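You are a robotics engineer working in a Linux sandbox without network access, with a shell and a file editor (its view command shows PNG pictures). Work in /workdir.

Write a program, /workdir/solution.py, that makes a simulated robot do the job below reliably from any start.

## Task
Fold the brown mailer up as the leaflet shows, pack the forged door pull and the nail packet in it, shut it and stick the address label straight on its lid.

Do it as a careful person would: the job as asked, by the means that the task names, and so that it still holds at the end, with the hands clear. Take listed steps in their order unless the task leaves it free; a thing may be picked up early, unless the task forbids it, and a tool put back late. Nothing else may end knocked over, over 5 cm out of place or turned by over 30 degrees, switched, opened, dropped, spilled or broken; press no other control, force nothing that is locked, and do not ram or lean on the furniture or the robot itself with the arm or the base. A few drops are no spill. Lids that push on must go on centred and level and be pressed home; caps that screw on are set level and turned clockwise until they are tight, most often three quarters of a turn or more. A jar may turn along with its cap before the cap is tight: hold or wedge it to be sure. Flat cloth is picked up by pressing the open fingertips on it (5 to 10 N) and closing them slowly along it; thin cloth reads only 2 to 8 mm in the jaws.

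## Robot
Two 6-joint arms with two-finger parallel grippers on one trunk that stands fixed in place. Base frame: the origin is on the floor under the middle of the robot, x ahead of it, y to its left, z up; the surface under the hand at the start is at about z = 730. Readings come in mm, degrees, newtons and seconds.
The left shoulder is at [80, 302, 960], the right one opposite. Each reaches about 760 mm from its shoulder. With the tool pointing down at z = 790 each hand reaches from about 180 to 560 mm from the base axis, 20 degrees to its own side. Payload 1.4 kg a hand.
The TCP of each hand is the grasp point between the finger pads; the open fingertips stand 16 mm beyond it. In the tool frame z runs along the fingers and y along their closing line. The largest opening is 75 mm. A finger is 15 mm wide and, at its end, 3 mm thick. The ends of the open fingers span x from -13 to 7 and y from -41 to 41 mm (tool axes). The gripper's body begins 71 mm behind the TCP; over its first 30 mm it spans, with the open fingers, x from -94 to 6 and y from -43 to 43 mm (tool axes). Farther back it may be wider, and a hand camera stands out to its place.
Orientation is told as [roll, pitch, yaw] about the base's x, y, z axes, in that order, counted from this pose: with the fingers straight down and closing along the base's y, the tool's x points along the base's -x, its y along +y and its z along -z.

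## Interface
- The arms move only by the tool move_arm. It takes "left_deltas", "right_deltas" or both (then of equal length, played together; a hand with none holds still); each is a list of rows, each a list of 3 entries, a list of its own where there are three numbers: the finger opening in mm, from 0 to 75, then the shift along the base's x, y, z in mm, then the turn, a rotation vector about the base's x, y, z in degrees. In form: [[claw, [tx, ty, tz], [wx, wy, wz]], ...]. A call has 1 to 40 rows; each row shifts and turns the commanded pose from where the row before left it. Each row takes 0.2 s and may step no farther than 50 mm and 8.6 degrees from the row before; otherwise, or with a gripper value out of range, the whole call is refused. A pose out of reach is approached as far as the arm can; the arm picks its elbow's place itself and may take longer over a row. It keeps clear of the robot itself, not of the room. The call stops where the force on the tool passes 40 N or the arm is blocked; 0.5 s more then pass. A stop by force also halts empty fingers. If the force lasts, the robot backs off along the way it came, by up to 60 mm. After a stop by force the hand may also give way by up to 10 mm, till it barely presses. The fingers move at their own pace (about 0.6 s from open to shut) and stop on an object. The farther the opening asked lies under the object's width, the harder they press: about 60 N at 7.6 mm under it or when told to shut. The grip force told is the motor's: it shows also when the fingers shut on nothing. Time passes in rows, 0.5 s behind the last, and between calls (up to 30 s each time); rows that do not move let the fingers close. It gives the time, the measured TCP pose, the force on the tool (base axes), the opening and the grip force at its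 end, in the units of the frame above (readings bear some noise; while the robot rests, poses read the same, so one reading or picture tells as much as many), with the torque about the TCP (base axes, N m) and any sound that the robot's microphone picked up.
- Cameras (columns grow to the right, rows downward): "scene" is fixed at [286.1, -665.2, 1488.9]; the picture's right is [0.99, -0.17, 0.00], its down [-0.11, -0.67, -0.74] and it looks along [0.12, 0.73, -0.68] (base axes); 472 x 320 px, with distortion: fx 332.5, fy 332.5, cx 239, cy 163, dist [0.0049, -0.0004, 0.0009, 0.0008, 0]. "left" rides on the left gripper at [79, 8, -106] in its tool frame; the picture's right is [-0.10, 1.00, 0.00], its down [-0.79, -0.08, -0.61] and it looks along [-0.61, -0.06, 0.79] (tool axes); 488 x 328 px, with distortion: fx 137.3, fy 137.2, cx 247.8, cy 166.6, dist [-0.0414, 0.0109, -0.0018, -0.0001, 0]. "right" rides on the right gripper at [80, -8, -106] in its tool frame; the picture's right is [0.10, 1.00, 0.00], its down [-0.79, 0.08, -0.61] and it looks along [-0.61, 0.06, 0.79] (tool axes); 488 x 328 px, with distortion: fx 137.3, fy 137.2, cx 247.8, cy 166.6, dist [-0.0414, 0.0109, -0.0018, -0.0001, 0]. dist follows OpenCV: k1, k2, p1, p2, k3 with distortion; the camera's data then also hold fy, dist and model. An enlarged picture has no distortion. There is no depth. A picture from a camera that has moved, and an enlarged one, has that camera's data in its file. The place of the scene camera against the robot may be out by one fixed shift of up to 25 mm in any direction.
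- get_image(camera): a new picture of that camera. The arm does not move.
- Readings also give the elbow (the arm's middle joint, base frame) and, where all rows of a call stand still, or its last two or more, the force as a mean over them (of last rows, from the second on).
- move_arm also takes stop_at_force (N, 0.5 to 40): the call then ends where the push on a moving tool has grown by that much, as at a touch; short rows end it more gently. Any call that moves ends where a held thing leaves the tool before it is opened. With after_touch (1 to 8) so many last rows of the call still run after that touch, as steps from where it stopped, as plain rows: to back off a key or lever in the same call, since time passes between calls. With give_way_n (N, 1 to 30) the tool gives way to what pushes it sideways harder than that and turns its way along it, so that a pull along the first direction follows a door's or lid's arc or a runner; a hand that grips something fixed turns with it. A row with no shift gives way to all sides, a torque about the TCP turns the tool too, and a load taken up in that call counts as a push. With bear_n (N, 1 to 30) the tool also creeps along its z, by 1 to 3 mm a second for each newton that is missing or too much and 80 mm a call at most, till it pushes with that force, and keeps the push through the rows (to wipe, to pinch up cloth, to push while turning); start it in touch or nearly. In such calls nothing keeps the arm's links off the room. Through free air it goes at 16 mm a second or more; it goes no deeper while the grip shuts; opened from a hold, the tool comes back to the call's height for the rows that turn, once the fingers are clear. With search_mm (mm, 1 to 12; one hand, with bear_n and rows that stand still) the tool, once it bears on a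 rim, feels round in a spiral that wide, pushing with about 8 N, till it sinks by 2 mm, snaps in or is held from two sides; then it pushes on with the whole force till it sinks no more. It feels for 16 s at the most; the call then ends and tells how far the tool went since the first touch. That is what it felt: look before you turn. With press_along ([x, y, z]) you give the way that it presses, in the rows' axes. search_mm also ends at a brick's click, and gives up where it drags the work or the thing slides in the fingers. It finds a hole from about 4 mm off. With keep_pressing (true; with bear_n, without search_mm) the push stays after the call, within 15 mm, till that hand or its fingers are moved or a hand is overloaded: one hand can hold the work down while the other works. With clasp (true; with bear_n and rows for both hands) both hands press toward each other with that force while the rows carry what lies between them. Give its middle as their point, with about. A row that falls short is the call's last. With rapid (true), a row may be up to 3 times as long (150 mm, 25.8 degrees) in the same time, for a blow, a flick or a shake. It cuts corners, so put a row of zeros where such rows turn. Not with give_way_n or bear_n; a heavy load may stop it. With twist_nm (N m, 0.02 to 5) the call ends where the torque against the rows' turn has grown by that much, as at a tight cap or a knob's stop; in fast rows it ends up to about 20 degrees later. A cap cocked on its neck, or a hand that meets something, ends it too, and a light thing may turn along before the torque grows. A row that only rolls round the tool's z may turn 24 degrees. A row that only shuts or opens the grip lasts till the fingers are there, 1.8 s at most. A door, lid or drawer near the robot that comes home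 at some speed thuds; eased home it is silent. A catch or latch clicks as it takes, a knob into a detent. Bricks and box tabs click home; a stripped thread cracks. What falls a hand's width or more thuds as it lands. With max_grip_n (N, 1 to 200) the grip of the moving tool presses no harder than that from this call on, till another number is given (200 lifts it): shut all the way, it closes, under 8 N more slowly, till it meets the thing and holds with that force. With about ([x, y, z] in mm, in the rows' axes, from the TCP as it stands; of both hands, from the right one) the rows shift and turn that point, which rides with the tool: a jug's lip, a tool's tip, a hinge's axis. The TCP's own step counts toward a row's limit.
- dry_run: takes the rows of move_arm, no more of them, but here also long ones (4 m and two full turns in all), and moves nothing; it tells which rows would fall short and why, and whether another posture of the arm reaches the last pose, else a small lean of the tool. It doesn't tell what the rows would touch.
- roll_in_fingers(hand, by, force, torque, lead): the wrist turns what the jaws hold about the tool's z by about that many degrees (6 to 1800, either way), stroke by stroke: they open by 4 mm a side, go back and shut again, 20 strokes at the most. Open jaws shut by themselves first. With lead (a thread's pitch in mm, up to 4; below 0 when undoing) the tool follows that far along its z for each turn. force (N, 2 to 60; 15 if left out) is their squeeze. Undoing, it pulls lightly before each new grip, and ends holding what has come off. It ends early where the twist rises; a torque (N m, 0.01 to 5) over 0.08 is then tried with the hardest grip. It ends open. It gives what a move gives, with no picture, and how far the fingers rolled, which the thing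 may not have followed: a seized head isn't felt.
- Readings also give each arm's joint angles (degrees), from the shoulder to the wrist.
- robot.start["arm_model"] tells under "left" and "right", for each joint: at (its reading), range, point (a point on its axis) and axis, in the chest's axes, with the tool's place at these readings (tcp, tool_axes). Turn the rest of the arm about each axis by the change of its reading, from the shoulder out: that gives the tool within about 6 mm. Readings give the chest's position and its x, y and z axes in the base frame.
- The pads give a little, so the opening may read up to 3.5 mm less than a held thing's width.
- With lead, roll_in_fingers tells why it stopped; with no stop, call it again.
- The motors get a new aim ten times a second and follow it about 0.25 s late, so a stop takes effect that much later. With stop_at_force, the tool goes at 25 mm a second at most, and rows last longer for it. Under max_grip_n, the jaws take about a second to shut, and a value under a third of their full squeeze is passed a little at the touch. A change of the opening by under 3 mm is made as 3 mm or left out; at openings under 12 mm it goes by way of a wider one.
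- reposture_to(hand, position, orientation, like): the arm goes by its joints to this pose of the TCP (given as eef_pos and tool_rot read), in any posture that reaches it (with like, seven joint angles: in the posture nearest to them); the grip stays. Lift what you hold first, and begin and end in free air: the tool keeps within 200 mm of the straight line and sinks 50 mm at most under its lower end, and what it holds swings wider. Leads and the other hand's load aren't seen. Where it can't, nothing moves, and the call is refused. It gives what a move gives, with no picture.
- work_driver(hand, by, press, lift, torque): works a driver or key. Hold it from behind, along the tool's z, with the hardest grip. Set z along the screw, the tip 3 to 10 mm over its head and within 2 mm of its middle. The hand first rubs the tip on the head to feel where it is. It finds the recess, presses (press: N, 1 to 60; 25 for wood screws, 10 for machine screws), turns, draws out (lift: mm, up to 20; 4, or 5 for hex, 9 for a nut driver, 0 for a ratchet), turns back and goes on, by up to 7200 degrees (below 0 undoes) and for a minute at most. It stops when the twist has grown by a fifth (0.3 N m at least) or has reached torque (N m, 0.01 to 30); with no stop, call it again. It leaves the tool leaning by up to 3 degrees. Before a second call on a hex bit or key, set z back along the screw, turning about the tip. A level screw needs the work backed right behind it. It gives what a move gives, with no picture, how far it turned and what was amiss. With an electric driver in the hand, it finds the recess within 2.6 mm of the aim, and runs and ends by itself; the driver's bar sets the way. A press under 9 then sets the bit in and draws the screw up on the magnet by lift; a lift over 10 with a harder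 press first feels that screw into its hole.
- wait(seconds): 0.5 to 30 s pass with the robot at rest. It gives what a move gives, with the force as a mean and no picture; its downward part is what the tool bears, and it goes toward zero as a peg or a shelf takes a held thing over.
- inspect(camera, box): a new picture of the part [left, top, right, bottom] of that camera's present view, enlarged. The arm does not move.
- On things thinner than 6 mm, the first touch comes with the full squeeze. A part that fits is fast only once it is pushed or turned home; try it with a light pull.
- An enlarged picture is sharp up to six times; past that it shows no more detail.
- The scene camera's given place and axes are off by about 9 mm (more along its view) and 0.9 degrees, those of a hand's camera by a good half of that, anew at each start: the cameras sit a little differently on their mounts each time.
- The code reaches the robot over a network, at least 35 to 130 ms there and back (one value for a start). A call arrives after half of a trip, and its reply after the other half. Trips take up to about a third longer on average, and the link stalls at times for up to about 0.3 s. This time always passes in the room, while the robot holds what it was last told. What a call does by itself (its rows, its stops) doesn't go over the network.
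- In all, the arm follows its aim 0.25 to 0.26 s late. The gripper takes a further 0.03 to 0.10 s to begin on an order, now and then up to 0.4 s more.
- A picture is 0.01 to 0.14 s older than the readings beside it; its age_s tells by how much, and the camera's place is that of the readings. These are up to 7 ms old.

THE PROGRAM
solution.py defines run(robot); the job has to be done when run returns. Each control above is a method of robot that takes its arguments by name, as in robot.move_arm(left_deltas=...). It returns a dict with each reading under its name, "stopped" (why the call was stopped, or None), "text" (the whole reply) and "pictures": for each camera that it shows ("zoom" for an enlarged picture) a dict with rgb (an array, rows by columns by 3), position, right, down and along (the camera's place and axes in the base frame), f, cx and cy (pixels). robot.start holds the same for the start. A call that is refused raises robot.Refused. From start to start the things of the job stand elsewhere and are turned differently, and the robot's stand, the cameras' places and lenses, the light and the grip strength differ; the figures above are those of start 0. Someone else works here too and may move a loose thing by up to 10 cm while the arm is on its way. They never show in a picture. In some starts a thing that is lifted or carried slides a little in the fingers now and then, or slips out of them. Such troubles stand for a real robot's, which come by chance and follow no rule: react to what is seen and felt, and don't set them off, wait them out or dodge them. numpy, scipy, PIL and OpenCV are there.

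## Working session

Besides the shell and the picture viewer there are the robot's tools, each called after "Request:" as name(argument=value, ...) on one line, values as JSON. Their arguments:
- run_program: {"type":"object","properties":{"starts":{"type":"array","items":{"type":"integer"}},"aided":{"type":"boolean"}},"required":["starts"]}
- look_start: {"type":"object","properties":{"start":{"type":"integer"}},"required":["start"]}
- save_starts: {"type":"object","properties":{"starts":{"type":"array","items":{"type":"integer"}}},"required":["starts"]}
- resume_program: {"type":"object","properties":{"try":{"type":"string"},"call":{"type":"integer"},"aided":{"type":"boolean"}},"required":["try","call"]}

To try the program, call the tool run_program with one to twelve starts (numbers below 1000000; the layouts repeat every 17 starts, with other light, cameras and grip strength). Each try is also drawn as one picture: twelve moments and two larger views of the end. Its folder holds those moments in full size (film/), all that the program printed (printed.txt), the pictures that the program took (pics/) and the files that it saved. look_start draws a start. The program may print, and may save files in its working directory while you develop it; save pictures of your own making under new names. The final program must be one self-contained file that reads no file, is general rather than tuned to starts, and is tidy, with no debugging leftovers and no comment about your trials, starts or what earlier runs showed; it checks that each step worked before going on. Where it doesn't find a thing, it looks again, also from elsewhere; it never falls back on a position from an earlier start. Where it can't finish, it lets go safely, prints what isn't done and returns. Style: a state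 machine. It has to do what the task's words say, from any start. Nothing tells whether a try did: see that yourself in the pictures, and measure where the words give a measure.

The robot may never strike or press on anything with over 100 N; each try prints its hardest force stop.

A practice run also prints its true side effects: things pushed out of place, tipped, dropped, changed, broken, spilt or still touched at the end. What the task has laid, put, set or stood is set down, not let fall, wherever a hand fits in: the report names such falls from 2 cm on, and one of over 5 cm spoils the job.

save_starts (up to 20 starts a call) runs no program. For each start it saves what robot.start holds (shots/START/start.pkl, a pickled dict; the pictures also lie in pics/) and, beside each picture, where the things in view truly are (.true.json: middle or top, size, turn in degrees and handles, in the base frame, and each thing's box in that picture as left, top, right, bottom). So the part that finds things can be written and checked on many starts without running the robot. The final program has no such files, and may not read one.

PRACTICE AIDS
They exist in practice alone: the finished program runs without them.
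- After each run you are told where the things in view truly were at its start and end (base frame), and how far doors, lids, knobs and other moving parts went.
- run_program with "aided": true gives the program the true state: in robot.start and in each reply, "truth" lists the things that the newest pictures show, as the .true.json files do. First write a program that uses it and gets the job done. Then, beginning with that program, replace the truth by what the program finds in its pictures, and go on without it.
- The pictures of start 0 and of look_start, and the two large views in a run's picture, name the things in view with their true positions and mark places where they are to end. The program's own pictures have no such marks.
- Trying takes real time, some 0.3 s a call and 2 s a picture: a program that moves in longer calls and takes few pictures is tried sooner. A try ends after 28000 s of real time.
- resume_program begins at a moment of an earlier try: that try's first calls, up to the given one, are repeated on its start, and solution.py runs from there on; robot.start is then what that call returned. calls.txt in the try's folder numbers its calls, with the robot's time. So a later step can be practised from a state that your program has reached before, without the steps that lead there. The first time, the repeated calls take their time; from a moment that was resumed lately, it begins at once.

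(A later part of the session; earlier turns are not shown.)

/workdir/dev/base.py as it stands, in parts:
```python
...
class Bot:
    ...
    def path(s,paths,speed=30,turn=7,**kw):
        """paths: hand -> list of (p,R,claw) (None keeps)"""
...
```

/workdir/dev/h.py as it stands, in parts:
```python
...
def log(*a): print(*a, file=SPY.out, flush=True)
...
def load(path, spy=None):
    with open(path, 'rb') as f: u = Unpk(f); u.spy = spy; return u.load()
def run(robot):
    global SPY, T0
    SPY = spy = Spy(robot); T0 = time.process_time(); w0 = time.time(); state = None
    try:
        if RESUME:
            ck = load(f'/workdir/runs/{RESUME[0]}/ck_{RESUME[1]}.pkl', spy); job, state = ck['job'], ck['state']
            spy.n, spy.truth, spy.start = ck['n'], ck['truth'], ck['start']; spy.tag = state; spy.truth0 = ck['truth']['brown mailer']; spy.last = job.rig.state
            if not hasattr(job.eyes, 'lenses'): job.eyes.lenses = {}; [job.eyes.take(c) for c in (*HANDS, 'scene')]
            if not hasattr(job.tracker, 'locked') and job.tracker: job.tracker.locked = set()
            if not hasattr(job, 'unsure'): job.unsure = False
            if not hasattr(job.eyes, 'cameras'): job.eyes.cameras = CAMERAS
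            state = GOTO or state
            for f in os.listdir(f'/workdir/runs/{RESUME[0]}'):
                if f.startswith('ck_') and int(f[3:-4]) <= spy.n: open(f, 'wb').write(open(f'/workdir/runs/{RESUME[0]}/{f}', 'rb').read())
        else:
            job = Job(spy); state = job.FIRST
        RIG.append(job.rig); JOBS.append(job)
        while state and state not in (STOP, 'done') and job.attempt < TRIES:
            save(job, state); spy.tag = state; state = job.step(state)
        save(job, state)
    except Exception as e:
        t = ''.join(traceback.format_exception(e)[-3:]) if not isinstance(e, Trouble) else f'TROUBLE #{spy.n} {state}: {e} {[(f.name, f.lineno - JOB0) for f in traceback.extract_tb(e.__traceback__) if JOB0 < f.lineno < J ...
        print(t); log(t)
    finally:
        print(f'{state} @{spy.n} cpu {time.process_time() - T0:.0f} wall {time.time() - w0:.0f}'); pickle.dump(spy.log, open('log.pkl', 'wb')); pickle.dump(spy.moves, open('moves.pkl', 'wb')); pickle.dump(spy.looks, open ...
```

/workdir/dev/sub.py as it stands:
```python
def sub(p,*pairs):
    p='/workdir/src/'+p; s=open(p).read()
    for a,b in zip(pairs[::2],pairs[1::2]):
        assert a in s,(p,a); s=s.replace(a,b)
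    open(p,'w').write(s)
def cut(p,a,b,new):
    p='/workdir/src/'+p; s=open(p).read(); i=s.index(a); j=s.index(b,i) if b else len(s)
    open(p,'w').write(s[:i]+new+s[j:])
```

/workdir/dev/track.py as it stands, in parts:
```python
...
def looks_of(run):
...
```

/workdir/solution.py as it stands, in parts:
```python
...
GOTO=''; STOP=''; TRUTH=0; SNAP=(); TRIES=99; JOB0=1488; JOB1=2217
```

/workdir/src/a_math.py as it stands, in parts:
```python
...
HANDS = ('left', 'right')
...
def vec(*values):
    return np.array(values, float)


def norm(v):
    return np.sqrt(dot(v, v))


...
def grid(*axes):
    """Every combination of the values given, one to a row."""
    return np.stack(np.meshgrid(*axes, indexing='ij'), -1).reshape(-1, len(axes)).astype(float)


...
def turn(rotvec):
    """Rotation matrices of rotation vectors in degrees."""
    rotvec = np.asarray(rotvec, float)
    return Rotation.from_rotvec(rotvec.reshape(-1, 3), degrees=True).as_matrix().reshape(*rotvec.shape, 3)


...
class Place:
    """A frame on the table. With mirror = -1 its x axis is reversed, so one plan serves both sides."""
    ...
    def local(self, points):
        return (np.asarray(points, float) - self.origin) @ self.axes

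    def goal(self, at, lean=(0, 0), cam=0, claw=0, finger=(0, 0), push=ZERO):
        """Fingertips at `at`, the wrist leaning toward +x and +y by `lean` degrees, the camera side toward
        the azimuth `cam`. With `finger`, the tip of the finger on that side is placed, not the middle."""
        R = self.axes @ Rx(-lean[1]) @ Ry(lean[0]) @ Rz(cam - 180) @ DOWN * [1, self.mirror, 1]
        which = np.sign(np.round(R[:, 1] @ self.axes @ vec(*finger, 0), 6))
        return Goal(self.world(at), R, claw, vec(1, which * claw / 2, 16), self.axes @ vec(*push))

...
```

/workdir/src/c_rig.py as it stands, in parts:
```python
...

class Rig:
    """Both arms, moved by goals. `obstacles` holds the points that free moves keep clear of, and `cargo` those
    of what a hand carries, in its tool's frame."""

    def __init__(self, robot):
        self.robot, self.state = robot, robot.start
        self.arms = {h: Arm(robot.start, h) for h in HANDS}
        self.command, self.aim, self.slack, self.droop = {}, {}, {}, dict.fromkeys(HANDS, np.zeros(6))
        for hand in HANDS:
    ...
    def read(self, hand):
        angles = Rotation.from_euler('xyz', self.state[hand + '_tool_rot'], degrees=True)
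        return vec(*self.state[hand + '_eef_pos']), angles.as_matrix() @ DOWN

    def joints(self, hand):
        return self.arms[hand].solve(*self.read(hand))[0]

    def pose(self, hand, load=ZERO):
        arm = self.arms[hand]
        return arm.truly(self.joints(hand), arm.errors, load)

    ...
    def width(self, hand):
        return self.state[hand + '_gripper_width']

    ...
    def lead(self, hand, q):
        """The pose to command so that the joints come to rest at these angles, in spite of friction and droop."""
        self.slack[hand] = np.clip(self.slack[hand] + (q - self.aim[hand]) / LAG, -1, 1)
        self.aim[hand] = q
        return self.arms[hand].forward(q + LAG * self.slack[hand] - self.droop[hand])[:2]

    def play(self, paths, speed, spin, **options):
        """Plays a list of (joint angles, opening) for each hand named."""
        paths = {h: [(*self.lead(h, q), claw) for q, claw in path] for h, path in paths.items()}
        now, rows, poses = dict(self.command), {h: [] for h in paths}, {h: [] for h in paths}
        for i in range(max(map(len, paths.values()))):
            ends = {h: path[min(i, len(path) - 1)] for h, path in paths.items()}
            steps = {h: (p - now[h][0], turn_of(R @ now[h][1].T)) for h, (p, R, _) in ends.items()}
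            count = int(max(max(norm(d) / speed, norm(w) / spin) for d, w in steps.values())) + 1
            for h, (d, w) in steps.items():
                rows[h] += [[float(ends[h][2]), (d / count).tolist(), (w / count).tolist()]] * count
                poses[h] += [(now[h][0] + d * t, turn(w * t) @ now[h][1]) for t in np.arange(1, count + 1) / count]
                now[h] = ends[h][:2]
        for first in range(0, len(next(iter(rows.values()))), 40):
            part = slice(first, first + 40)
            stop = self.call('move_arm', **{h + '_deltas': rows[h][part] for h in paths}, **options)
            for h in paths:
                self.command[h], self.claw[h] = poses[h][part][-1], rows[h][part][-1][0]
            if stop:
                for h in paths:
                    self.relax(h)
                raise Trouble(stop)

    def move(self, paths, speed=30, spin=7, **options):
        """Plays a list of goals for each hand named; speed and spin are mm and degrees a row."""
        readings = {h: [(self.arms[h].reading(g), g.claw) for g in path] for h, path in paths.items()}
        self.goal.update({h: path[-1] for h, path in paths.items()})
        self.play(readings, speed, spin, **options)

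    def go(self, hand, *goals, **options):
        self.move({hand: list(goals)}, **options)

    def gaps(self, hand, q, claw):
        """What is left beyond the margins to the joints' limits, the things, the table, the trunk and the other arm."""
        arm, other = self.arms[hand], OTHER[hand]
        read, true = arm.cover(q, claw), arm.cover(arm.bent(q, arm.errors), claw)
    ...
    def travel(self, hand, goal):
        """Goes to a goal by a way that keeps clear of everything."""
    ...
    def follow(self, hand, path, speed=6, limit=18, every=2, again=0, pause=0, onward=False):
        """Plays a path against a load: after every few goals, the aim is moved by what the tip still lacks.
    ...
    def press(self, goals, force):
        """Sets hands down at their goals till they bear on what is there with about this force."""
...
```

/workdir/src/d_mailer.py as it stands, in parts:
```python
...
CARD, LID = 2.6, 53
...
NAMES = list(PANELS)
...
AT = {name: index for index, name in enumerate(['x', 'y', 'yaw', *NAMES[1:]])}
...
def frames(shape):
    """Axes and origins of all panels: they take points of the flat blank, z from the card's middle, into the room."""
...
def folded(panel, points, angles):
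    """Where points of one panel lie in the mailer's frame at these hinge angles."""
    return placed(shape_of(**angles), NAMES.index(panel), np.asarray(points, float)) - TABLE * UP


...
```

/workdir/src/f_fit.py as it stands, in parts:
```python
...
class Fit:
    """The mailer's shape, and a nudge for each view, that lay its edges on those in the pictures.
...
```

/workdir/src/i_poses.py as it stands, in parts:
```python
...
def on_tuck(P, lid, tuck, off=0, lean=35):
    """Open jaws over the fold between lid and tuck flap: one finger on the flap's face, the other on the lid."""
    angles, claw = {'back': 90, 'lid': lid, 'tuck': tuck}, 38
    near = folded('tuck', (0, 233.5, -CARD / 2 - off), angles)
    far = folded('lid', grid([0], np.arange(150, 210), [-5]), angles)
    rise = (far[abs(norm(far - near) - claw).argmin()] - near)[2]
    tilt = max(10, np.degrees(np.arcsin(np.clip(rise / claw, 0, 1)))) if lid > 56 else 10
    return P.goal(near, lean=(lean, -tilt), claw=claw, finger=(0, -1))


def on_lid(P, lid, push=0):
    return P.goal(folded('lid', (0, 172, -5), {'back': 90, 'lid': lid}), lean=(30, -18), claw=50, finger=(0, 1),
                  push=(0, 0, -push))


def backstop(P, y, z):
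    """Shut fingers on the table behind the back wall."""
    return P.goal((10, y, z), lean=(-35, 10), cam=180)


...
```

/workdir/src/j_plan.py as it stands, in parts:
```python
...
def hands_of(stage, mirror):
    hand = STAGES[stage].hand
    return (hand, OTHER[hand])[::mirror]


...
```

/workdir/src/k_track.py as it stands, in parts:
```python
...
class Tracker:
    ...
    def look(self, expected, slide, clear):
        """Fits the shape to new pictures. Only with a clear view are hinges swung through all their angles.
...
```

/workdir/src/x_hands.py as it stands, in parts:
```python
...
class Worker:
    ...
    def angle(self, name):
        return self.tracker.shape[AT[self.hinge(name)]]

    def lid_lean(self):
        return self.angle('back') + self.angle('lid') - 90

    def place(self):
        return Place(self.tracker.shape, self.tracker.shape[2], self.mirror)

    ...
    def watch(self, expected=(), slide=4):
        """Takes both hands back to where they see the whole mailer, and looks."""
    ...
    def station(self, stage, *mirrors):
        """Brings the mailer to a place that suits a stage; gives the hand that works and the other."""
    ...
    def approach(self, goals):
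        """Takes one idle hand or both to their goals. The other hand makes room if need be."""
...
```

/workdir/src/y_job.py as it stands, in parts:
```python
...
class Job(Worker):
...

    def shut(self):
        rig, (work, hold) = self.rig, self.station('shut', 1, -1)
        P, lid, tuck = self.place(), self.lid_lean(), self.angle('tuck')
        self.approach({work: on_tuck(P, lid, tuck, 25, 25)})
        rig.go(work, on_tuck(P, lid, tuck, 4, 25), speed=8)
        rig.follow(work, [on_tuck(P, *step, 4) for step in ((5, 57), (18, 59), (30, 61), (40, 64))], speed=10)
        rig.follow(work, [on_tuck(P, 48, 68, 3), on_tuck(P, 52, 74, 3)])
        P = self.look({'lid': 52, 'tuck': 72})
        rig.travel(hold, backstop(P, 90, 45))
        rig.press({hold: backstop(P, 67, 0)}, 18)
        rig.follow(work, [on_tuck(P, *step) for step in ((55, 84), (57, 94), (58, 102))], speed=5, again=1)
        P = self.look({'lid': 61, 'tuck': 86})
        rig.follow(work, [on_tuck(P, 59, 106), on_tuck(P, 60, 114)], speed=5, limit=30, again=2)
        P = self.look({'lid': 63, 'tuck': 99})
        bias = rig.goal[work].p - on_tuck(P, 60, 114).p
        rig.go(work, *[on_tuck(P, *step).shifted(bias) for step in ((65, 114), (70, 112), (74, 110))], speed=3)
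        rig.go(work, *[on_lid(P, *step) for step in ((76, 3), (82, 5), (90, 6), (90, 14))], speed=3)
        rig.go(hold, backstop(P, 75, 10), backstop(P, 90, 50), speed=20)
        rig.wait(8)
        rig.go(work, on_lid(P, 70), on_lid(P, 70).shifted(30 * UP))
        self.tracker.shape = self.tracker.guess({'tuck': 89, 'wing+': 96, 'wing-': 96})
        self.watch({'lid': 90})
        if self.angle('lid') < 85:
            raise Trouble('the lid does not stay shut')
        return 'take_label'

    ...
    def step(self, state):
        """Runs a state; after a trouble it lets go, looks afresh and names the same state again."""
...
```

View /workdir/v/m.png

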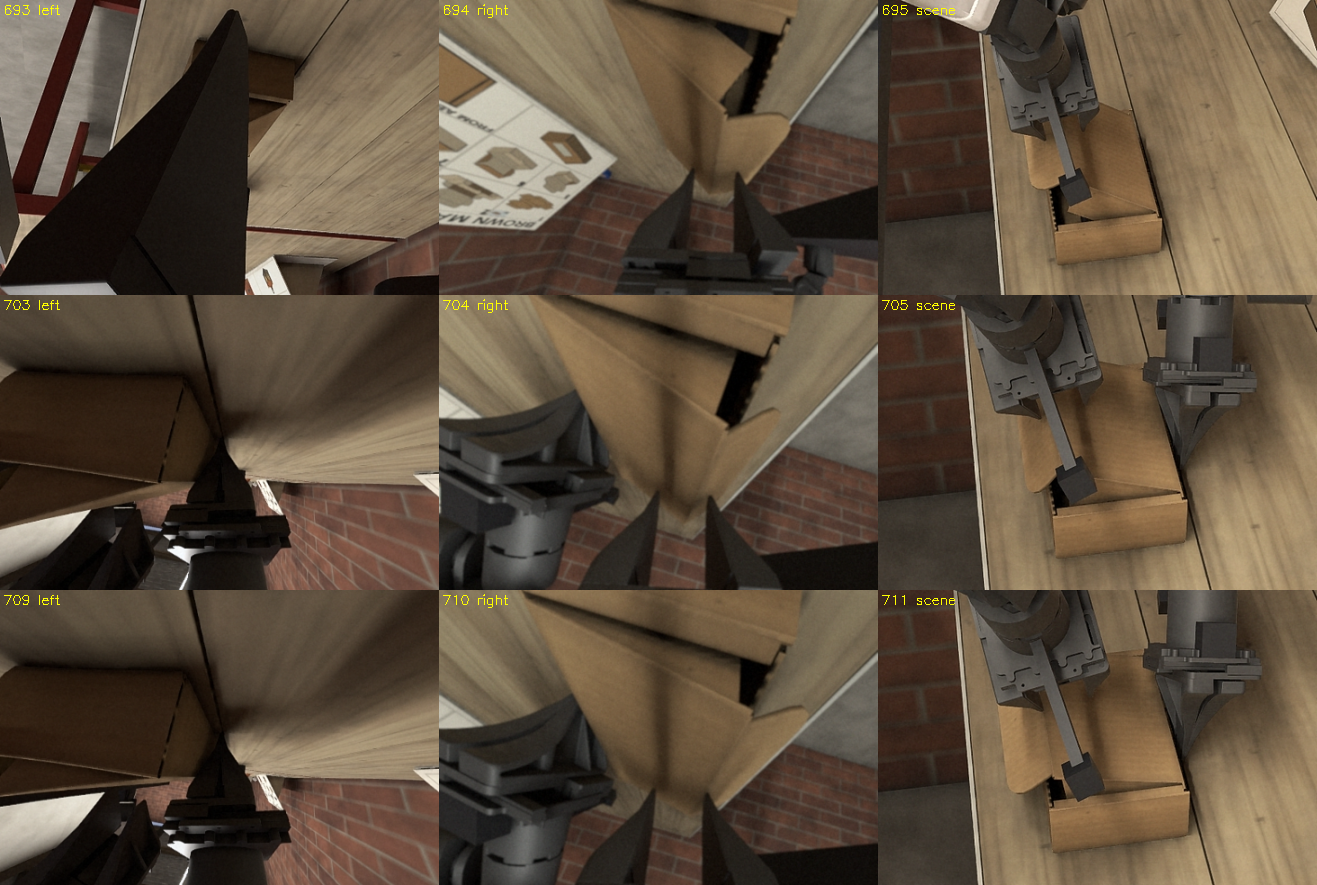

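```bash
cd /workdir; sed -n '/^class Fit/,/^def search/p' src/f_fit.py; sed -n '/def pixels/,/^$/p' src/e_view.py; cat dev/tv.py; sed -n '/def take/,/def vantage/p' src/g_eyes.py
```

```text
class Fit:
    """The mailer's shape, and a nudge for each view, that lay its edges on those in the pictures.
    `spread` tells how far each entry of the shape may be from the guess."""

    def __init__(self, views, guess, spread, reach, start=None):
        self.views, self.guess, self.free = views, guess, np.nonzero(spread)[0]
        count = len(self.free)
        self.prior = np.diag(np.r_[spread[self.free] ** -2.0, np.zeros(6 * len(views))])
        self.slots = [np.arange(6) + count + 6 * k for k in range(len(views))]
        for view, slot in zip(views, self.slots):
            self.prior[np.ix_(slot, slot)] = np.linalg.inv(view.doubt)
        self.shape, self.nudges = (guess if start is None else start).copy(), np.zeros((len(views), 6))
        self.change = np.r_[(self.shape - guess)[self.free], self.nudges.ravel()]
        while True:
            self.matches = [match(view, self.shape, nudge, reach) for view, nudge in zip(views, self.nudges)]
            for _ in range(3):
                self.improve(reach)
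            if reach < 3:
                break
            reach *= 0.75

    def improve(self, reach):
        count = len(self.free)
        self.evidence, pull = np.zeros_like(self.prior), self.prior @ self.change
        self.expected, self.found = np.zeros((2, len(self.views), len(NAMES)))
        shapes = self.shape + 0.05 * np.r_[np.zeros((1, len(self.shape))), np.eye(len(self.shape))[self.free]]
        for k, (view, nudge, pairs) in enumerate(zip(self.views, self.nudges, self.matches)):
            if pairs is None:
                continue
            edges, targets, normal, _ = pairs
            points = placed(shapes, RIM_PANEL[edges.index], edges.flat)
            miss = dot(np.r_[view.pixels(points, nudge), view.pixels(points[0], nudge + 0.05 * np.eye(6))] - targets,
                       normal)
            slope, miss = np.nan_to_num(miss[1:] - miss[0]).T / 0.05, np.nan_to_num(miss[0], nan=999)
            scale = view.focus[0] / norm(points[0] - view.position)
            noise = np.hypot(0.7, 0.6 * scale) * np.where(edges.backed, 1.5, 1)
            trust = 1 / (1 + (miss / np.maximum(noise, reach * scale / 5)) ** 2) ** 1.5
            weight = trust / (2 * noise) ** 2 / max(1, reach / 4)
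            slot = np.r_[np.arange(count), self.slots[k]]
            self.evidence[np.ix_(slot, slot)] += slope.T @ (slope * weight[:, None])
            pull[slot] += slope.T @ (weight * miss)
            self.expected[k], self.found[k] = (np.bincount(RIM_PANEL[edges.index], values, len(NAMES))
                                               for values in (None, abs(miss) < 1.5 * noise))
        self.change -= np.linalg.solve(self.evidence + self.prior, pull)
        self.shape[self.free] = self.guess[self.free] + self.change[:count]
        self.nudges = self.change[count:].reshape(-1, 6)

    def share(self):
        """The part of the expected edges that was found."""
        return self.found.sum() / max(self.expected.sum(), 1)


def search(views, shape, moves, width):
    def pixels(self, points, nudge=np.zeros(6)):
        seen = (points - self.position - nudge[..., None, :3]) @ (turn(nudge[..., 3:]) @ self.axes)
        x, y = (np.where(seen[..., 2] > 0.35 * norm(seen), seen[..., k], 1e4) / np.maximum(seen[..., 2], 1)
                for k in (0, 1))
        k1, k2, p1, p2, _ = self.distortion
        r2 = np.minimum(x * x + y * y, 9)
        scale = 1 + r2 * (k1 + k2 * r2) + 2 * (p1 * y.clip(-3, 3) + p2 * x.clip(-3, 3))
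        return np.stack([x * scale + p2 * r2, y * scale + p1 * r2], -1) * self.focus + self.centre

"""python3 dev/tv.py RUN n[:t] ... : draws the fitted (or, with :t, true) shape on the three views of looks"""
import sys; ARGS=sys.argv[1:]; sys.argv=sys.argv[:1]
exec(open('/workdir/dev/track.py').read())
run=ARGS[0]; K,views,eyes=looks_of(run); ims=[]
try: C={o['n']:o for o in pickle.load(open(f'/workdir/v/chain_{run}.pkl','rb'))}
except Exception: C={}
for a in ARGS[1:]:
    n=int(a.split(':')[0]); k=[k for k in K if k['n']==n][0]; V=views(k); shape=k['true'] if ':t' in a else C.get(n,k)['got']
    fit=Fit(V,shape,np.zeros(len(AT)),6)
    for v,nd,m in zip(V,fit.nudges,fit.matches):
        if os.environ.get('CAMS') and v.camera[0] not in os.environ['CAMS']: continue
        uv=v.pixels(placed(shape,RIM_PANEL,RIM),nd); uv=uv[(abs(uv)<900).all(1)]; lo,hi=uv.min(0).clip(0)-8,np.minimum(uv.max(0),v.light.shape[::-1])+8; c,h=(lo+hi)/2,max((hi-lo)/[1.33,1])/2; up=180/h
        M=np.array([[up,0,240-up*c[0]],[0,up,180-up*c[1]]]); im=cv2.warpAffine(np.dstack([(v.card.clip(0,1)*255).astype(np.uint8)]*3) if ':c' in a else v.rgb,M,(480,360),flags=cv2.INTER_CUBIC); e=edges_of(v,shape)
        for p,b in zip(v.pixels(placed(shape,RIM_PANEL[e.index],e.flat),nd),e.backed): cv2.circle(im,tuple(np.rint(M@[*p,1]).astype(int)),1,(0,255,255) if b else (0,255,0),-1)
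        cv2.putText(im,a+' '+v.camera,(3,14),0,.5,(255,255,0),1); ims.append(im)
montage(ims,int(os.environ.get('COLS',3)))
    def take(self, camera, points=None):
        """A new view, enlarged on the points if any are given."""
        box = None if points is None else self.window(camera, points)
        if box:
            view = View(self.rig.robot.inspect(camera=camera, box=box)['pictures']['zoom'], camera, self.rig)
        else:
            view = View(self.rig.robot.get_image(camera=camera)['pictures'][camera], camera, self.rig)
            self.lenses.setdefault(camera, view)
        if camera in HANDS and norm(self.rig.force(camera)) > 12:
            view.load = self.rig.force(camera)
        return self.locate(view)

    def vantage(self, hand, target, far, side, high=55):
```

```bash
cd /workdir; sed -n 1,30p dev/track.py | cut -c1-260; sed -n '/def locate/,/^$/p' src/g_eyes.py; sed -n '/^class View/,/def hide/p' src/e_view.py | head -30
```

```text
"""offline tracker test: python3 dev/track.py RUN [from to] ; env V=1 prints every look"""
exec(open('/workdir/dev/env.py').read())
def looks_of(run):
    K=pickle.load(open(f'/workdir/runs/{run}/looks.pkl','rb')); L={l['n']:l for l in pickle.load(open(f'/workdir/runs/{run}/log.pkl','rb'))}
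    job=load(f'/workdir/runs/{run}/ck_{checkpoints(run)[1]}.pkl')['job']; rig,eyes=job.rig,job.eyes
    t=L[max(n for n in L if n<=checkpoints(run)[1])]['all']['brown mailer']; gauge=Place(t['centre'],t['yaw']),Place(eyes.flat(),eyes.flat()[2])
    for k in K: k['true']=true_shape(L[k['n']]['all'],gauge)
    def views(k):
        eyes.adopt(k['unknowns']); eyes.wood=k['wood']; V=[]
        for j,load_ in enumerate(k['loads']):
            l=L[k['n']-len(k['loads'])+1+j]; rig.state=l['state']; v=View(l['pic'],l['cam'],rig); v.load=load_; V.append(eyes.locate(v))
        return V
    return K,views,eyes
def diff(a,b): return np.r_[(a-b)[:2],wrap(a-b)[2:]]
def show(d,lim=4): return f'({d[0]:.1f},{d[1]:.1f},{d[2]:.1f}) '+' '.join(f"{''.join(w[0] for w in n.split())}{n[-1] if n[-1] in '+-' else n[1]}{d[AT[n]]:.0f}" for n in NAMES[1:] if abs(d[AT[n]])>lim)
def chain(run,lo=0,hi=9999,verbose=False):
    K,views,eyes=looks_of(run); T=Tracker(eyes); last=None; out=[]
    for k in K:
        if not lo<=k['n']<=hi: continue
        T.shape=k['before'].copy() if last is None else np.where(abs(k['before']-last[0])<1e-6,last[1],k['before'])
        t0=time.process_time(); V=views(k); E=dict(k['expected']); w=k['where'].split('/')[0]
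        if 'locked' in k: T.locked=k['locked']; T.lock({n:k['before'][AT[n]] for n in k['locked']})
        else:
            E={n:k['true'][AT[n]]+8*(-1)**k['n'] for n in NAMES[1:] if n in E or abs(k['true'][AT[n]]-T.shape[AT[n]])>15}; k['slide']=10 if k['slide']>12 else 4
            for m in '+-':
                if k['true'][AT['inner'+m]]>80: T.lock({n.replace('*',m):a for n,a in CLICKED.items()})
        fit=T.estimate(V,T.guess(E),E,k['slide']); got=fit.shape; T.note=f'{fit.share():.2f}'
        last=k['true'] if 'got' not in k else k.get('next',k['got']),got; d=diff(got,k['true']); d[[AT[n] for n in T.locked]]=0; out.append(dict(k,got=got,d=d,share=fit.share(),cpu=time.process_time()-t0,note=T.note))
        if verbose: print(k['n'],k['where'].split('/')[0],show(d),out[-1]['note'],flush=True)
    return out
    def locate(self, view):
        """Gives a view its camera's true place and marks what the robot hides."""
        view.position, view.axes = self.camera_pose(view, self.unknowns)
        view.doubt = self.looseness(view)
        centres, radii = [], []
        for hand, (q, width) in view.arms.items():
            arm = self.rig.arms[hand]
            q = arm.bent(q, arm.errors, view.load if hand == view.camera else ZERO)
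            P = arm.forward(q)[3]
            centres += [arm.cover(q, width), np.linspace(P[1], P[2], 7), np.linspace(P[2], P[3], 7)]
            radii += [RADII + (2 if hand == view.camera else 6), np.full(14, 48)]
        centres, radii = np.concatenate(centres), np.concatenate(radii)
        apart = norm(centres - view.position) > radii + 45
        view.mask(centres[apart], radii[apart])
        if view.camera not in self.wood:
            self.wood[view.camera] = self.wood_colour([view], BENCH)
        view.tint(self.wood[view.camera])
        return view

class View:
    """A picture, with the camera's place, the doubt in it, and how far each pixel sees before it meets the robot.
    A nudge is a shift and a turn of the camera."""

    def __init__(self, picture, camera, rig):
        self.camera, self.rgb = camera, picture['rgb']
        self.focus, self.centre = vec(picture['f'], picture.get('fy', picture['f'])), vec(picture['cx'], picture['cy'])
        self.distortion = vec(*picture.get('dist', [0] * 5))
        self.position, self.axes = vec(*picture['position']), vec(picture['right'], picture['down'], picture['along']).T
        if camera in HANDS:
            p, R = rig.read(camera)
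            self.joints, self.position, self.axes = rig.joints(camera), (self.position - p) @ R, R.T @ self.axes
        self.mount = self.position, turn(turn_of(self.axes))
        self.arms = {h: (rig.joints(h), rig.width(h)) for h in HANDS}
        self.load = ZERO
        self.doubt = self.depth = self.card = self.wood = None
        red, green, blue = np.log(cv2.GaussianBlur(self.rgb.astype(np.float32), (0, 0), 0.8) + 2).transpose(2, 0, 1)
        self.light, self.red, self.yellow = (red + green) / 2, red - green, green - blue
        self.gloom = np.percentile(self.light, 90) - 1.5

    def pixels(self, points, nudge=np.zeros(6)):
        seen = (points - self.position - nudge[..., None, :3]) @ (turn(nudge[..., 3:]) @ self.axes)
        x, y = (np.where(seen[..., 2] > 0.35 * norm(seen), seen[..., k], 1e4) / np.maximum(seen[..., 2], 1)
                for k in (0, 1))
        k1, k2, p1, p2, _ = self.distortion
        r2 = np.minimum(x * x + y * y, 9)
        scale = 1 + r2 * (k1 + k2 * r2) + 2 * (p1 * y.clip(-3, 3) + p2 * x.clip(-3, 3))
        return np.stack([x * scale + p2 * r2, y * scale + p1 * r2], -1) * self.focus + self.centre

    def rays(self, pixels):
```

```bash
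cd /workdir; export OMP_NUM_THREADS=1; cat > dev/sh.py <<'E'
import sys; ARGS=sys.argv[1:]; sys.argv=sys.argv[:1]
exec(open('/workdir/dev/track.py').read())
for run in ARGS:
    K,views,eyes=looks_of(run); rig=eyes.rig; out=[]
    for k in [k for k in K if k['where'].startswith('shut') and 'watch' not in k['where'] and 'station' not in k['where']][:3]:
        V=views(k); work=max(HANDS,key=lambda h:(rig.width(h)>20)*(rig.width(h)<60)); 
        sh=k['true']; fit=Fit(V,sh,np.zeros(len(AT)),7); j=[v.camera for v in V].index(work); v,nd=V[j],fit.nudges[j]
        p,R=rig.pose(work,v.load); w=rig.width(work); P=Place(sh,sh[2]); s=''
        tips=np.array([p+R@vec(1,sg*w/2,16) for sg in (1,-1)]); tips=tips[np.argsort(P.local(tips)[:,1])]
        for t in (tips, v.position+nd[:3]+(tips-v.position)@turn(nd[3:]).T):
            Rr,tt=frames(sh); a=(t[0]-tt[NAMES.index('tuck')])@Rr[NAMES.index('tuck')]; b=(t[1]-tt[NAMES.index('lid')])@Rr[NAMES.index('lid')]
            s+=f' r{a[1]-209.5:.0f} o{-a[2]-1.3:.1f} far{209.5-b[1]:.0f} o{-b[2]-1.3:.1f} |'
        out.append(f"L{sh[AT['lid']]:.0f} T{sh[AT['tuck']]:.0f}{s}")
    print(run[-7:],*out)
E
python3 dev/sh.py 083_start{0,1,2,4} > /tmp/a & python3 dev/sh.py 083_start{8,11,12,16} > /tmp/b; wait; cat /tmp/a /tmp/b
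```

```text
_start0 L54 T61 r18 o2.6 far15 o11.3 | r18 o2.8 far15 o11.4 | L67 T74 r8 o-1.6 far30 o12.9 | r8 o0.5 far28 o12.4 | L76 T52 r-0 o0.2 far34 o15.0 | r-3 o-0.1 far35 o17.3 |
_start1 L50 T72 r23 o0.5 far17 o5.8 | r22 o0.0 far17 o6.2 | L59 T92 r19 o-1.9 far29 o5.7 | r20 o-0.9 far28 o5.0 | L60 T106 r20 o-3.1 far36 o4.5 | r21 o-1.7 far35 o3.7 |
_start2 L50 T70 r25 o1.8 far13 o4.8 | r24 o1.4 far14 o6.0 | L59 T91 r23 o-0.3 far27 o2.4 | r23 o-0.3 far27 o2.5 | L64 T98 r19 o-1.8 far34 o2.7 | r19 o-1.6 far34 o2.5 |
_start4 L48 T72 r26 o0.3 far15 o3.1 | r25 o-0.5 far16 o4.3 | L57 T94 r23 o-2.4 far29 o2.8 | r24 o-1.8 far28 o2.3 | L58 T104 r23 o-3.5 far36 o2.3 | r23 o-2.3 far35 o2.1 |
_start8 L50 T70 r24 o1.3 far14 o5.5 | r24 o1.7 far14 o6.2 | L60 T93 r21 o-2.8 far30 o4.4 | r22 o-1.1 far29 o3.3 | L61 T102 r24 o-0.1 far34 o-1.5 | r25 o-0.8 far34 o-1.4 |
start11 L52 T70 r19 o0.9 far18 o9.1 | r19 o1.2 far18 o9.4 | L61 T89 r16 o-1.9 far29 o8.6 | r16 o-0.9 far28 o8.4 | L64 T103 r16 o-2.9 far36 o5.9 | r16 o-1.7 far35 o5.9 |
start12 L52 T72 r22 o2.6 far16 o5.9 | r20 o1.6 far17 o7.7 | L63 T85 r15 o-0.5 far27 o7.5 | r15 o-0.1 far27 o8.3 | L64 T95 r20 o3.8 far29 o-0.1 | r19 o-0.6 far32 o1.8 |
start16 L52 T68 r23 o3.2 far14 o6.1 | r22 o2.6 far15 o7.6 | L58 T98 r21 o0.3 far29 o4.1 | r21 o0.1 far29 o4.1 | L54 T66 r23 o3.3 far13 o6.2 | r21 o2.6 far15 o8.1 |
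```

```bash
cd /workdir; export OMP_NUM_THREADS=1; cat > /tmp/e.py <<'E'
exec(open('/workdir/dev/sub.py').read())
sub('../dev/h.py',"""        if RESUME:
""","""        global RESUME
        if RES:
            pos = lambda s: np.r_[s['left_eef_pos'], s['right_eef_pos']]
            RESUME = min([(r.split(':')[0], int(r.split(':')[1])) for r in RES.split()], key=lambda r: norm(pos(load(f'/workdir/runs/{r[0]}/ck_{r[1]}.pkl', spy)['job'].rig.state) - pos(robot.start)) + abs(load(f'/workdir/runs/{r[0]}/ck_{r[1]}.pkl', spy)['job'].rig.state['t'] - robot.start['t']) / 20); print('resumes', RESUME)
        if RESUME:
""")
sub('../b',"echo \"GOTO='$GOTO';","echo \"RES='$RES'; GOTO='$GOTO';")
sub('c_rig.py',"""        paths = {h: [(*self.lead(h, q), claw) for q, claw in path] for h, path in paths.items()}
        now, rows, poses = dict(self.command), {h: [] for h in paths}, {h: [] for h in paths}
        for i in range(max(map(len, paths.values()))):
            ends = {h: path[min(i, len(path) - 1)] for h, path in paths.items()}
""","""        now, rows, poses = dict(self.command), {h: [] for h in paths}, {h: [] for h in paths}
        for i in range(max(map(len, paths.values()))):
            ends = {h: (*self.lead(h, path[min(i, len(path) - 1)][0]), path[min(i, len(path) - 1)][1]) for h, path in paths.items()}
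""") if 0 else None
sub('c_rig.py',"""        self.goal.update({h: path[-1] for h, path in paths.items()})
        self.play(readings, speed, spin, **options)
""","""        self.goal.update({h: path[-1] for h, path in paths.items()})
        try:
            self.play(readings, speed, spin, **options)
        except Trouble as stop:
            if 'held thing' not in stop.args[0] or min(path[-1].claw for path in paths.values()) < OPEN:
                raise
            rest = {h: path[np.argmin([abs(q - self.joints(h)).sum() for q, _ in path]):] for h, path in readings.items()}
            self.play(rest, speed, spin, **options)
""")
sub('c_rig.py',"""class Rig:""","""OPEN = 8    # jaws that are told to stay this far apart hold nothing, so they lose nothing when card springs out of them


class Rig:""")
sub('i_poses.py',"""    near = folded('tuck', (0, 233.5, -CARD / 2 - off), angles)
    far = folded('lid', grid([0], np.arange(150, 210), [-5]), angles)
""","""    near = folded('tuck', (0, 239.5, -CARD / 2 - off), angles)
    far = folded('lid', grid([0], np.arange(150, 210), [-5]), angles)
""")
cut('y_job.py',"    def shut(self):","        rig.go(hold, backstop(P, 75, 10)","""    def shut(self):
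        \"\"\"Lowers the lid by the tuck flap, with the other hand behind the box, and steers the flap in.\"\"\"
        rig = self.rig
        if self.watch() and self.angle('lid') < 25:
            self.station('shut', 1, -1)
        work, hold = hands_of('shut', self.mirror)
        P, lid, tuck = self.place(), self.lid_lean(), self.angle('tuck')
        self.approach({work: on_tuck(P, lid, tuck, 25, 25)})
        rig.go(work, on_tuck(P, lid, tuck, 4, 25), speed=8)
        steps = (5, 57), (18, 60), (30, 64), (40, 69), (47, 74), (51, 80)
        rig.follow(work, [on_tuck(P, *step, 3) for step in steps if step[0] > min(lid, 50)], speed=8)
        P = self.look({'lid': 50, 'tuck': 78})
        rig.travel(hold, backstop(P, 90, 45))
        rig.press({hold: backstop(P, 67, 0)}, 18)
        rig.follow(work, [on_tuck(P, *step) for step in ((54, 88), (56, 98), (57, 106))], speed=5, again=1)
        P = self.look({'lid': 58, 'tuck': 98})
        rig.follow(work, [on_tuck(P, 58, 112), on_tuck(P, 59, 118)], speed=5, limit=30, again=1, onward=True)
        P = self.look({'lid': 60, 'tuck': 108})
        bend = 122 + np.clip(110 - self.angle('tuck'), -6, 10)
        log('bend', bend)
        rig.follow(work, [on_tuck(P, lid, bend - less) for lid, less in ((61, 0), (66, 0), (72, 5))], speed=3, limit=30, every=3, onward=True)
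        rig.go(work, *[on_lid(P, *step) for step in ((76, 3), (82, 5), (90, 6), (90, 14))], speed=3)
""")
E
python3 /tmp/e.py; grep -n "def cut" -A6 dev/sub.py; sed -n '/def shut/,/return .take_label/p' src/y_job.py | tail -12;  RES="083_start0:669 083_start2:693 083_start12:621" STOP=take_label TRIES=2 ./b
```

```text
6:def cut(p,a,b,new):
7-    p='/workdir/src/'+p; s=open(p).read(); i=s.index(a); j=s.index(b,i) if b else len(s)
8-    open(p,'w').write(s[:i]+new+s[j:])
        bend = 122 + np.clip(110 - self.angle('tuck'), -6, 10)
        log('bend', bend)
        rig.follow(work, [on_tuck(P, lid, bend - less) for lid, less in ((61, 0), (66, 0), (72, 5))], speed=3, limit=30, every=3, onward=True)
        rig.go(work, *[on_lid(P, *step) for step in ((76, 3), (82, 5), (90, 6), (90, 14))], speed=3)
        rig.go(hold, backstop(P, 75, 10), backstop(P, 90, 50), speed=20)
        rig.wait(8)
        rig.go(work, on_lid(P, 70), on_lid(P, 70).shifted(30 * UP))
        self.tracker.shape = self.tracker.guess({'tuck': 89, 'wing+': 96, 'wing-': 96})
        self.watch({'lid': 90})
        if self.angle('lid') < 85:
            raise Trouble('the lid does not stay shut')
        return 'take_label'
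```

Request:
resume_program(try="083_start0", call=669, aided=true)

```text
start 0: the program ran to its end; ended at 1351 s after 54 calls; force stops 0; side effects: none; picture: runs/084_start0/film.png
truly, at the start (base frame, mm): brown mailer middle [461.0, 122.0, 731.0], turned -144.0 degrees; forged door pull middle [532.0, 425.0, 744.0], turned -133.0 degrees; brown mailer inside top [463.0, 119.0, 733.0], turned -144.0 degrees; nail packet middle [419.0, 307.0, 739.0], turned 31.0 degrees; address label middle [386.0, -305.0, 805.0], turned -126.0 degrees; brown mailer right inner wall middle [322.0, 22.0, 731.0], turned to 0.0 degrees (shut 90.0, open 0.0); brown mailer right wall top middle [345.0, 39.0, 731.0], turned to 0.0 degrees (shut 90.0, open 0.0); brown mailer right outer wall middle [369.0, 56.0, 731.0], turned to -0.0 degrees (shut 90.0, open 0.0); brown mailer right back ear middle [419.0, -4.0, 731.0], turned to 0.0 degrees (shut 90.0, open 0.0); brown mailer front wall middle [415.0, 187.0, 731.0], turned to 0.0 degrees (shut 90.0, open 0.0); brown mailer left front ear middle [503.0, 249.0, 731.0], turned to -0.0 degrees (shut 90.0, open 0.0); brown mailer right front ear middle [327.0, 122.0, 731.0], turned to -0.0 degrees (shut 90.0, open 0.0); brown mailer right lid wing middle [477.0, -62.0, 731.0], turned to 0.0 degrees (shut 90.0, open 0.0); brown mailer left outer wall middle [553.0, 189.0, 731.0], turned to -0.0 degrees (shut 90.0, open 0.0); brown mailer left wall top middle [577.0, 206.0, 731.0], turned to 0.0 degrees (shut 90.0, open 0.0); brown mailer back wall middle [508.0, 58.0, 731.0], turned to -0.0 degrees (shut 90.0, open 0.0)
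truly, at the end (base frame, mm): brown mailer middle [384.0, 44.0, 731.0], turned -90.0 degrees; address label middle [386.0, -305.0, 805.0], turned -126.0 degrees; brown mailer left wall top middle [383.0, 129.0, 783.0], turned to 84.3 degrees (shut 90.0, open 0.0); brown mailer lid middle [384.0, 44.0, 780.0], turned to 91.2 degrees (shut 90.0, open 0.0); brown mailer right wall top middle [384.0, -42.0, 783.0], turned to 80.6 degrees (shut 90.0, open 0.0); brown mailer left lid wing middle [383.0, 119.0, 762.0], turned to 94.3 degrees (shut 90.0, open 0.0); brown mailer left inner wall middle [383.0, 125.0, 758.0], turned to 94.8 degrees (shut 90.0, open 0.0); brown mailer front wall middle [329.0, 43.0, 757.0], turned to 89.1 degrees (shut 90.0, open 0.0); brown mailer tuck flap middle [332.0, 43.0, 756.0], turned to 88.3 degrees (shut 90.0, open 0.0); brown mailer left outer wall middle [383.0, 132.0, 757.0], turned to 89.5 degrees (shut 90.0, open 0.0); brown mailer right lid wing middle [384.0, -31.0, 762.0], turned to 96.2 degrees (shut 90.0, open 0.0); brown mailer right inner wall middle [384.0, -38.0, 759.0], turned to 98.5 degrees (shut 90.0, open 0.0); brown mailer right outer wall middle [384.0, -45.0, 757.0], turned to 89.5 degrees (shut 90.0, open 0.0); brown mailer back wall middle [437.0, 44.0, 757.0], turned to 91.3 degrees (shut 90.0, open 0.0); label feeder middle [435.0, -341.0, 767.0], turned -126.0 degrees; mailer leaflet middle [815.0, 181.0, 863.0], turned -78.0 degrees
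truly, parts that move: brown mailer right inner wall turns from 90 (shut) to 0 (open) degrees: 0 at the start, 0 to 109.3 on the way, 98.5 at the end; brown mailer right wall top turns from 90 (shut) to 0 (open) degrees: 0 at the start, -0.1 to 98.7 on the way, 80.6 at the end; brown mailer right outer wall turns from 90 (shut) to 0 (open) degrees: -0 at the start, -0 to 90.5 on the way, 89.5 at the end; brown mailer right back ear turns from 90 (shut) to 0 (open) degrees: 0 at the start, -53.3 to 137.9 on the way, 89.5 at the end; brown mailer front wall turns from 90 (shut) to 0 (open) degrees: 0 at the start, 0 to 159.3 on the way, 89.1 at the end; brown mailer left front ear turns from 90 (shut) to 0 (open) degrees: -0 at the start, -73.7 to 148.4 on the way, 89.5 at the end; brown mailer right front ear turns from 90 (shut) to 0 (open) degrees: -0 at the start, -73.7 to 147.3 on the way, 89.5 at the end; brown mailer right lid wing turns from 90 (shut) to 0 (open) degrees: 0 at the start, 0 to 165.3 on the way, 96.2 at the end
resumes ('083_start0', 669)
take_label @723 cpu 21 wall 145
```

```bash
cd /workdir; ls runs | tail -2; r=$(ls runs | tail -1); ./tr $r 686 800 | sed -E 's/fe\+90[^E]*ERR//g'
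```

```text
083_start8
084_start0
686 watch:68/face:77 lF[-6 2 -1] g74.9 rF[1 2 0] g74.9;#689 watch (378,46,-90) fr90 ba90 tu50  [1.7 -1.2 0. ] 0.77;690 approach:171/retire:175 lF[5 4 2] g74.9 rF[1 2 -1] g74.9;691 shut:603/approach:172 lF[2 2 0] g74.9 rF[-8 -6 -2] g38.1;692 shut:604 lF[2 1 0] g74.9 rF[8 5 2] g38.1;693 shut:606 lF[1 1 0] g74.9 rF[6 4 1] g37.8;694 shut:606 lF[2 1 0] g74.9 rF[4 3 3] g38.1;695 shut:606 lF[2 1 1] g74.9 rF[0 0 5] g38.1;#698 shut (378,46,-90) fr90 ba92 li55 tu68  [1. 0.5 0.2] 0.56;699 shut:608 lF[-8 3 1] g0.0 rF[-1 -2 4] g38.1;700 shut:609 lF[6 -3 -4] g0.0 rF[0 -2 4] g38.1;701 shut:609 lF[-2 2 11] g0.0 rF[-2 -2 3] g38.1;702 shut:609 lF[-3 2 14] g0.0 rF[-1 -1 3] g38.1;703 shut:610 lF[-1 3 15] g0.0 rF[-7 -4 3] g38.1;704 shut:610 lF[0 3 15] g0.0 rF[-1 3 0] g38.1;705 shut:610 lF[0 3 14] g0.0 rF[-8 -3 -1] g38.5;#708 shut (379,46,-90) fr90 ba92 li65 tu96  [1.2 0.2 -0.1] 0.67;709 shut:612 lF[-1 3 14] g0.0 rF[-8 -6 3] g38.1;710 shut:612 lF[0 2 14] g0.0 rF[-1 2 4] g38.1;#713 shut (379,46,-90) fr90 ba91 li58 tu119  [1.3 -0. -0.3] 0.66;bend 116.0;714 shut:616 lF[0 1 14] g0.0 rF[-2 0 5] g38.1;715 shut:617 lF[0 2 14] g0.0 rF[-2 -3 11] g49.7;716 shut:618 lF[1 -1 -2] g0.0 rF[0 -2 11] g49.7;717 wait shut:619 lF[2 -1 -3] g0.0 rF[-1 -1 11] g50.0;718 shut:620 lF[3 0 -3] g0.0 rF[0 1 -4] g49.7;719 watch:68/face:77 lF[2 -2 -2] g0.0 rF[1 0 -3] g74.5;720 watch:68/face:77 lF[7 -3 0] g74.5 rF[1 1 -3] g74.5;#723 watch (377,45,-90) fr89 ba91 li91 tu88  [-0.1 -0.4 0.3] 0.74;== take_label @723 cpu 21;
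```

```bash
cd /workdir; RES="083_start0:669" STOP=take_label TRIES=1 ./b; sed -i 's/rig.follow(work, \[on_tuck(P, 58, 112), on_tuck(P, 59, 118)\], speed=5, limit=30, again=1, onward=True)/rig.follow(work, [on_tuck(P, 58, 112), on_tuck(P, 59, 132)], speed=5, limit=30, again=1, onward=True); rig.wait(5)/' solution.py; grep -c "59, 132" solution.py
```

```text
1
```

Request:
resume_program(try="083_start0", call=669, aided=true)

```text
start 0: the program ran to its end; ended at 1363 s after 56 calls; force stops 0; side effects: none; picture: runs/085_start0/film.png
truly, at the start (base frame, mm): brown mailer middle [461.0, 122.0, 731.0], turned -144.0 degrees; forged door pull middle [532.0, 425.0, 744.0], turned -133.0 degrees; brown mailer inside top [463.0, 119.0, 733.0], turned -144.0 degrees; nail packet middle [419.0, 307.0, 739.0], turned 31.0 degrees; address label middle [386.0, -305.0, 805.0], turned -126.0 degrees; brown mailer right inner wall middle [322.0, 22.0, 731.0], turned to 0.0 degrees (shut 90.0, open 0.0); brown mailer right wall top middle [345.0, 39.0, 731.0], turned to 0.0 degrees (shut 90.0, open 0.0); brown mailer right outer wall middle [369.0, 56.0, 731.0], turned to -0.0 degrees (shut 90.0, open 0.0); brown mailer right back ear middle [419.0, -4.0, 731.0], turned to 0.0 degrees (shut 90.0, open 0.0); brown mailer front wall middle [415.0, 187.0, 731.0], turned to 0.0 degrees (shut 90.0, open 0.0); brown mailer left front ear middle [503.0, 249.0, 731.0], turned to -0.0 degrees (shut 90.0, open 0.0); brown mailer right front ear middle [327.0, 122.0, 731.0], turned to -0.0 degrees (shut 90.0, open 0.0); brown mailer right lid wing middle [477.0, -62.0, 731.0], turned to 0.0 degrees (shut 90.0, open 0.0); brown mailer left outer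 wall middle [553.0, 189.0, 731.0], turned to -0.0 degrees (shut 90.0, open 0.0); brown mailer left wall top middle [577.0, 206.0, 731.0], turned to 0.0 degrees (shut 90.0, open 0.0); brown mailer back wall middle [508.0, 58.0, 731.0], turned to -0.0 degrees (shut 90.0, open 0.0)
truly, at the end (base frame, mm): brown mailer middle [356.0, 38.0, 731.0], turned -90.0 degrees; forged door pull middle [338.0, 37.0, 747.0], turned 91.0 degrees; nail packet middle [375.0, 39.0, 742.0], turned -90.0 degrees; address label middle [386.0, -305.0, 805.0], turned -126.0 degrees; brown mailer tuck flap middle [336.0, 38.0, 865.0], turned to 80.1 degrees (shut 90.0, open 0.0); brown mailer left lid wing middle [367.0, 114.0, 820.0], turned to 94.3 degrees (shut 90.0, open 0.0); brown mailer lid middle [383.0, 38.0, 828.0], turned to 30.0 degrees (shut 90.0, open 0.0); brown mailer right lid wing middle [367.0, -37.0, 820.0], turned to 96.2 degrees (shut 90.0, open 0.0); brown mailer left wall top middle [356.0, 123.0, 783.0], turned to 84.3 degrees (shut 90.0, open 0.0); brown mailer right wall top middle [356.0, -47.0, 783.0], turned to 80.6 degrees (shut 90.0, open 0.0); brown mailer left inner wall middle [356.0, 120.0, 758.0], turned to 94.8 degrees (shut 90.0, open 0.0); brown mailer left outer wall middle [356.0, 127.0, 757.0], turned to 89.5 degrees (shut 90.0, open 0.0); brown mailer front wall middle [302.0, 38.0, 757.0], turned to 90.0 degrees (shut 90.0, open 0.0); brown mailer right inner wall middle [356.0, -43.0, 759.0], turned to 98.5 degrees (shut 90.0, open 0.0); brown mailer right outer wall middle [356.0, -50.0, 757.0], turned to 89.5 degrees (shut 90.0, open 0.0); brown mailer left front ear middle [325.0, 123.0, 756.0], turned to 89.5 degrees (shut 90.0, open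 0.0)
truly, parts that move: brown mailer right inner wall turns from 90 (shut) to 0 (open) degrees: 0 at the start, 0 to 98.5 on the way, 98.5 at the end; brown mailer right wall top turns from 90 (shut) to 0 (open) degrees: 0 at the start, 0 to 80.6 on the way, 80.6 at the end; brown mailer right outer wall turns from 90 (shut) to 0 (open) degrees: -0 at the start, -0 to 89.5 on the way, 89.5 at the end; brown mailer right back ear turns from 90 (shut) to 0 (open) degrees: 0 at the start, 0 to 0 on the way, 0 at the end; brown mailer front wall turns from 90 (shut) to 0 (open) degrees: 0 at the start, 0 to 90 on the way, 90 at the end; brown mailer left front ear turns from 90 (shut) to 0 (open) degrees: -0 at the start, -0 to 89.5 on the way, 89.5 at the end; brown mailer right front ear turns from 90 (shut) to 0 (open) degrees: -0 at the start, -0 to 89.5 on the way, 89.5 at the end; brown mailer right lid wing turns from 90 (shut) to 0 (open) degrees: 0 at the start, 0 to 96.3 on the way, 96.2 at the end
resumes ('083_start0', 669)
shut: the lid does not stay shut
shut @725 cpu 24 wall 162
```

```bash
cd /workdir; r=$(ls runs | tail -1); ./tr $r 705 800 | sed -E 's/fe\+90[^E]*ERR//g'; for s in 6 13 14 15 8; do grep -E "==|TROUBLE" runs/083_start$s/trace.txt | sed 's/ cpu.*//' | cut -c1-150 | tr '\n' ';'; echo; done
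```

```text
#707 shut (378,45,-90) fr90 ba91 li62 tu104  [2.7 0.4 -0.9] 0.69 tuck:-7;708 shut:612 lF[-3 2 12] g0.0 rF[-6 -4 2] g38.1;709 shut:612 lF[-3 4 13] g0.0 rF[3 5 1] g38.5;710 wait shut:612 lF[-2 3 13] g0.0 rF[4 4 -1] g38.5;#713 shut (378,45,-90) fr90 ba91 li45 tu136  [1.1 1.4 0.1] 0.47 lid:16 tuck:-25 BAD;bend 121.02811372167383;714 shut:616 lF[-1 3 12] g0.0 rF[1 0 5] g38.1;715 shut:617 lF[-2 2 12] g0.0 rF[0 -3 15] g49.3;716 shut:618 lF[0 0 -3] g0.0 rF[1 -3 14] g49.3;717 wait shut:619 lF[3 -2 -2] g0.0 rF[0 -2 16] g49.3;718 shut:620 lF[2 -2 -2] g0.0 rF[1 -1 -3] g51.1;719 watch:68/face:77 lF[3 -2 -2] g0.0 rF[1 1 -4] g74.9;720 watch:68/face:77 lF[7 -2 0] g74.5 rF[1 1 -3] g74.9;#723 watch (349,39,-90) fr90 ba91 li30 tu80  [0.5 0.5 -0.1] 0.62 tuck:8;TROUBLE shut the lid does not stay shut;724 let_go:88 lF[5 -2 0] g74.5 rF[1 1 -2] g74.9;725 let_go:88 lF[5 -2 0] g74.5 rF[4 5 0] g74.9;== shut @725 cpu 24;
== survey @0;== curl_lid @48;TROUBLE curl_lid the mailer does not get to its place;== curl_lid @206;TROUBLE curl_lid the mailer does not get to its place;== curl_lid @372;== front_wall @399;== raise_lid @454;== back_wall @476;== ears @531;TROUBLE ears stopped in row 6 (left hand): the held thing left the tool; the commanded pose is now the measured one;== ears @547;== side_wall @630;== ears @678;== side_wall @740;== pack @788;TROUBLE pack the packet has been moved;== pack @816;TROUBLE pack the packet has been moved;== pack @830;TROUBLE pack the packet has been moved;== pack @844;TROUBLE pack the packet has been moved;== pack @858;TROUBLE pack the packet has been moved;TROUBLE #870 pack: the packet has been moved [('step', 717), ('pack', 537), ('transfer', 279)];
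== survey @0;== curl_lid @48;== front_wall @88;== raise_lid @141;== back_wall @164;== ears @222;== side_wall @282;== ears @330;== side_wall @392;== pack @441;== pack @466;TROUBLE pack right hand out of reach, approached as far as the arm can;TROUBLE #481 pack: right hand out of reach, approached as far as the arm can [('step', 725), ('let_go', 88)];
== survey @0;== curl_lid @48;== front_wall @134;TROUBLE front_wall stopped in row 7 (right hand): the force on the tool passed its limit at 40 N (the readings are from after the stop); the commanded;== front_wall @148;TROUBLE front_wall right hand out of reach, approached as far as the arm can;TROUBLE #174 front_wall: right hand out of reach, approached as far as the arm can [('step', 725), ('let_go', 88)];
== survey @0;== curl_lid @48;== front_wall @133;== raise_lid @187;== back_wall @209;== ears @265;== side_wall @325;== ears @373;== side_wall @435;== pack @483;== pack @508;TROUBLE pack the pull is not found;== pack @544;TROUBLE pack the pull is not found;== pack @580;TROUBLE pack the pull is not found;== pack @616;TROUBLE pack the pull is not found;== pack @651;TROUBLE pack the pull is not found;TROUBLE #684 pack: the pull is not found [('step', 717), ('pack', 537), ('transfer', 263), ('spot', 232)];
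== survey @0;== curl_lid @48;== front_wall @102;== raise_lid @155;== back_wall @177;== ears @232;TROUBLE ears right hand out of reach, approached as far as the arm can;== ears @266;== side_wall @315;== ears @363;TROUBLE ears right hand out of reach, approached as far as the arm can;== ears @395;TROUBLE ears right hand out of reach, approached as far as the arm can;== ears @414;== side_wall @462;== pack @525;== pack @564;== wing @589;== wing @627;== tuck @663;== shut @704;== take_label @757;== stick_label @773;== smooth_label @792;== done @807;
```

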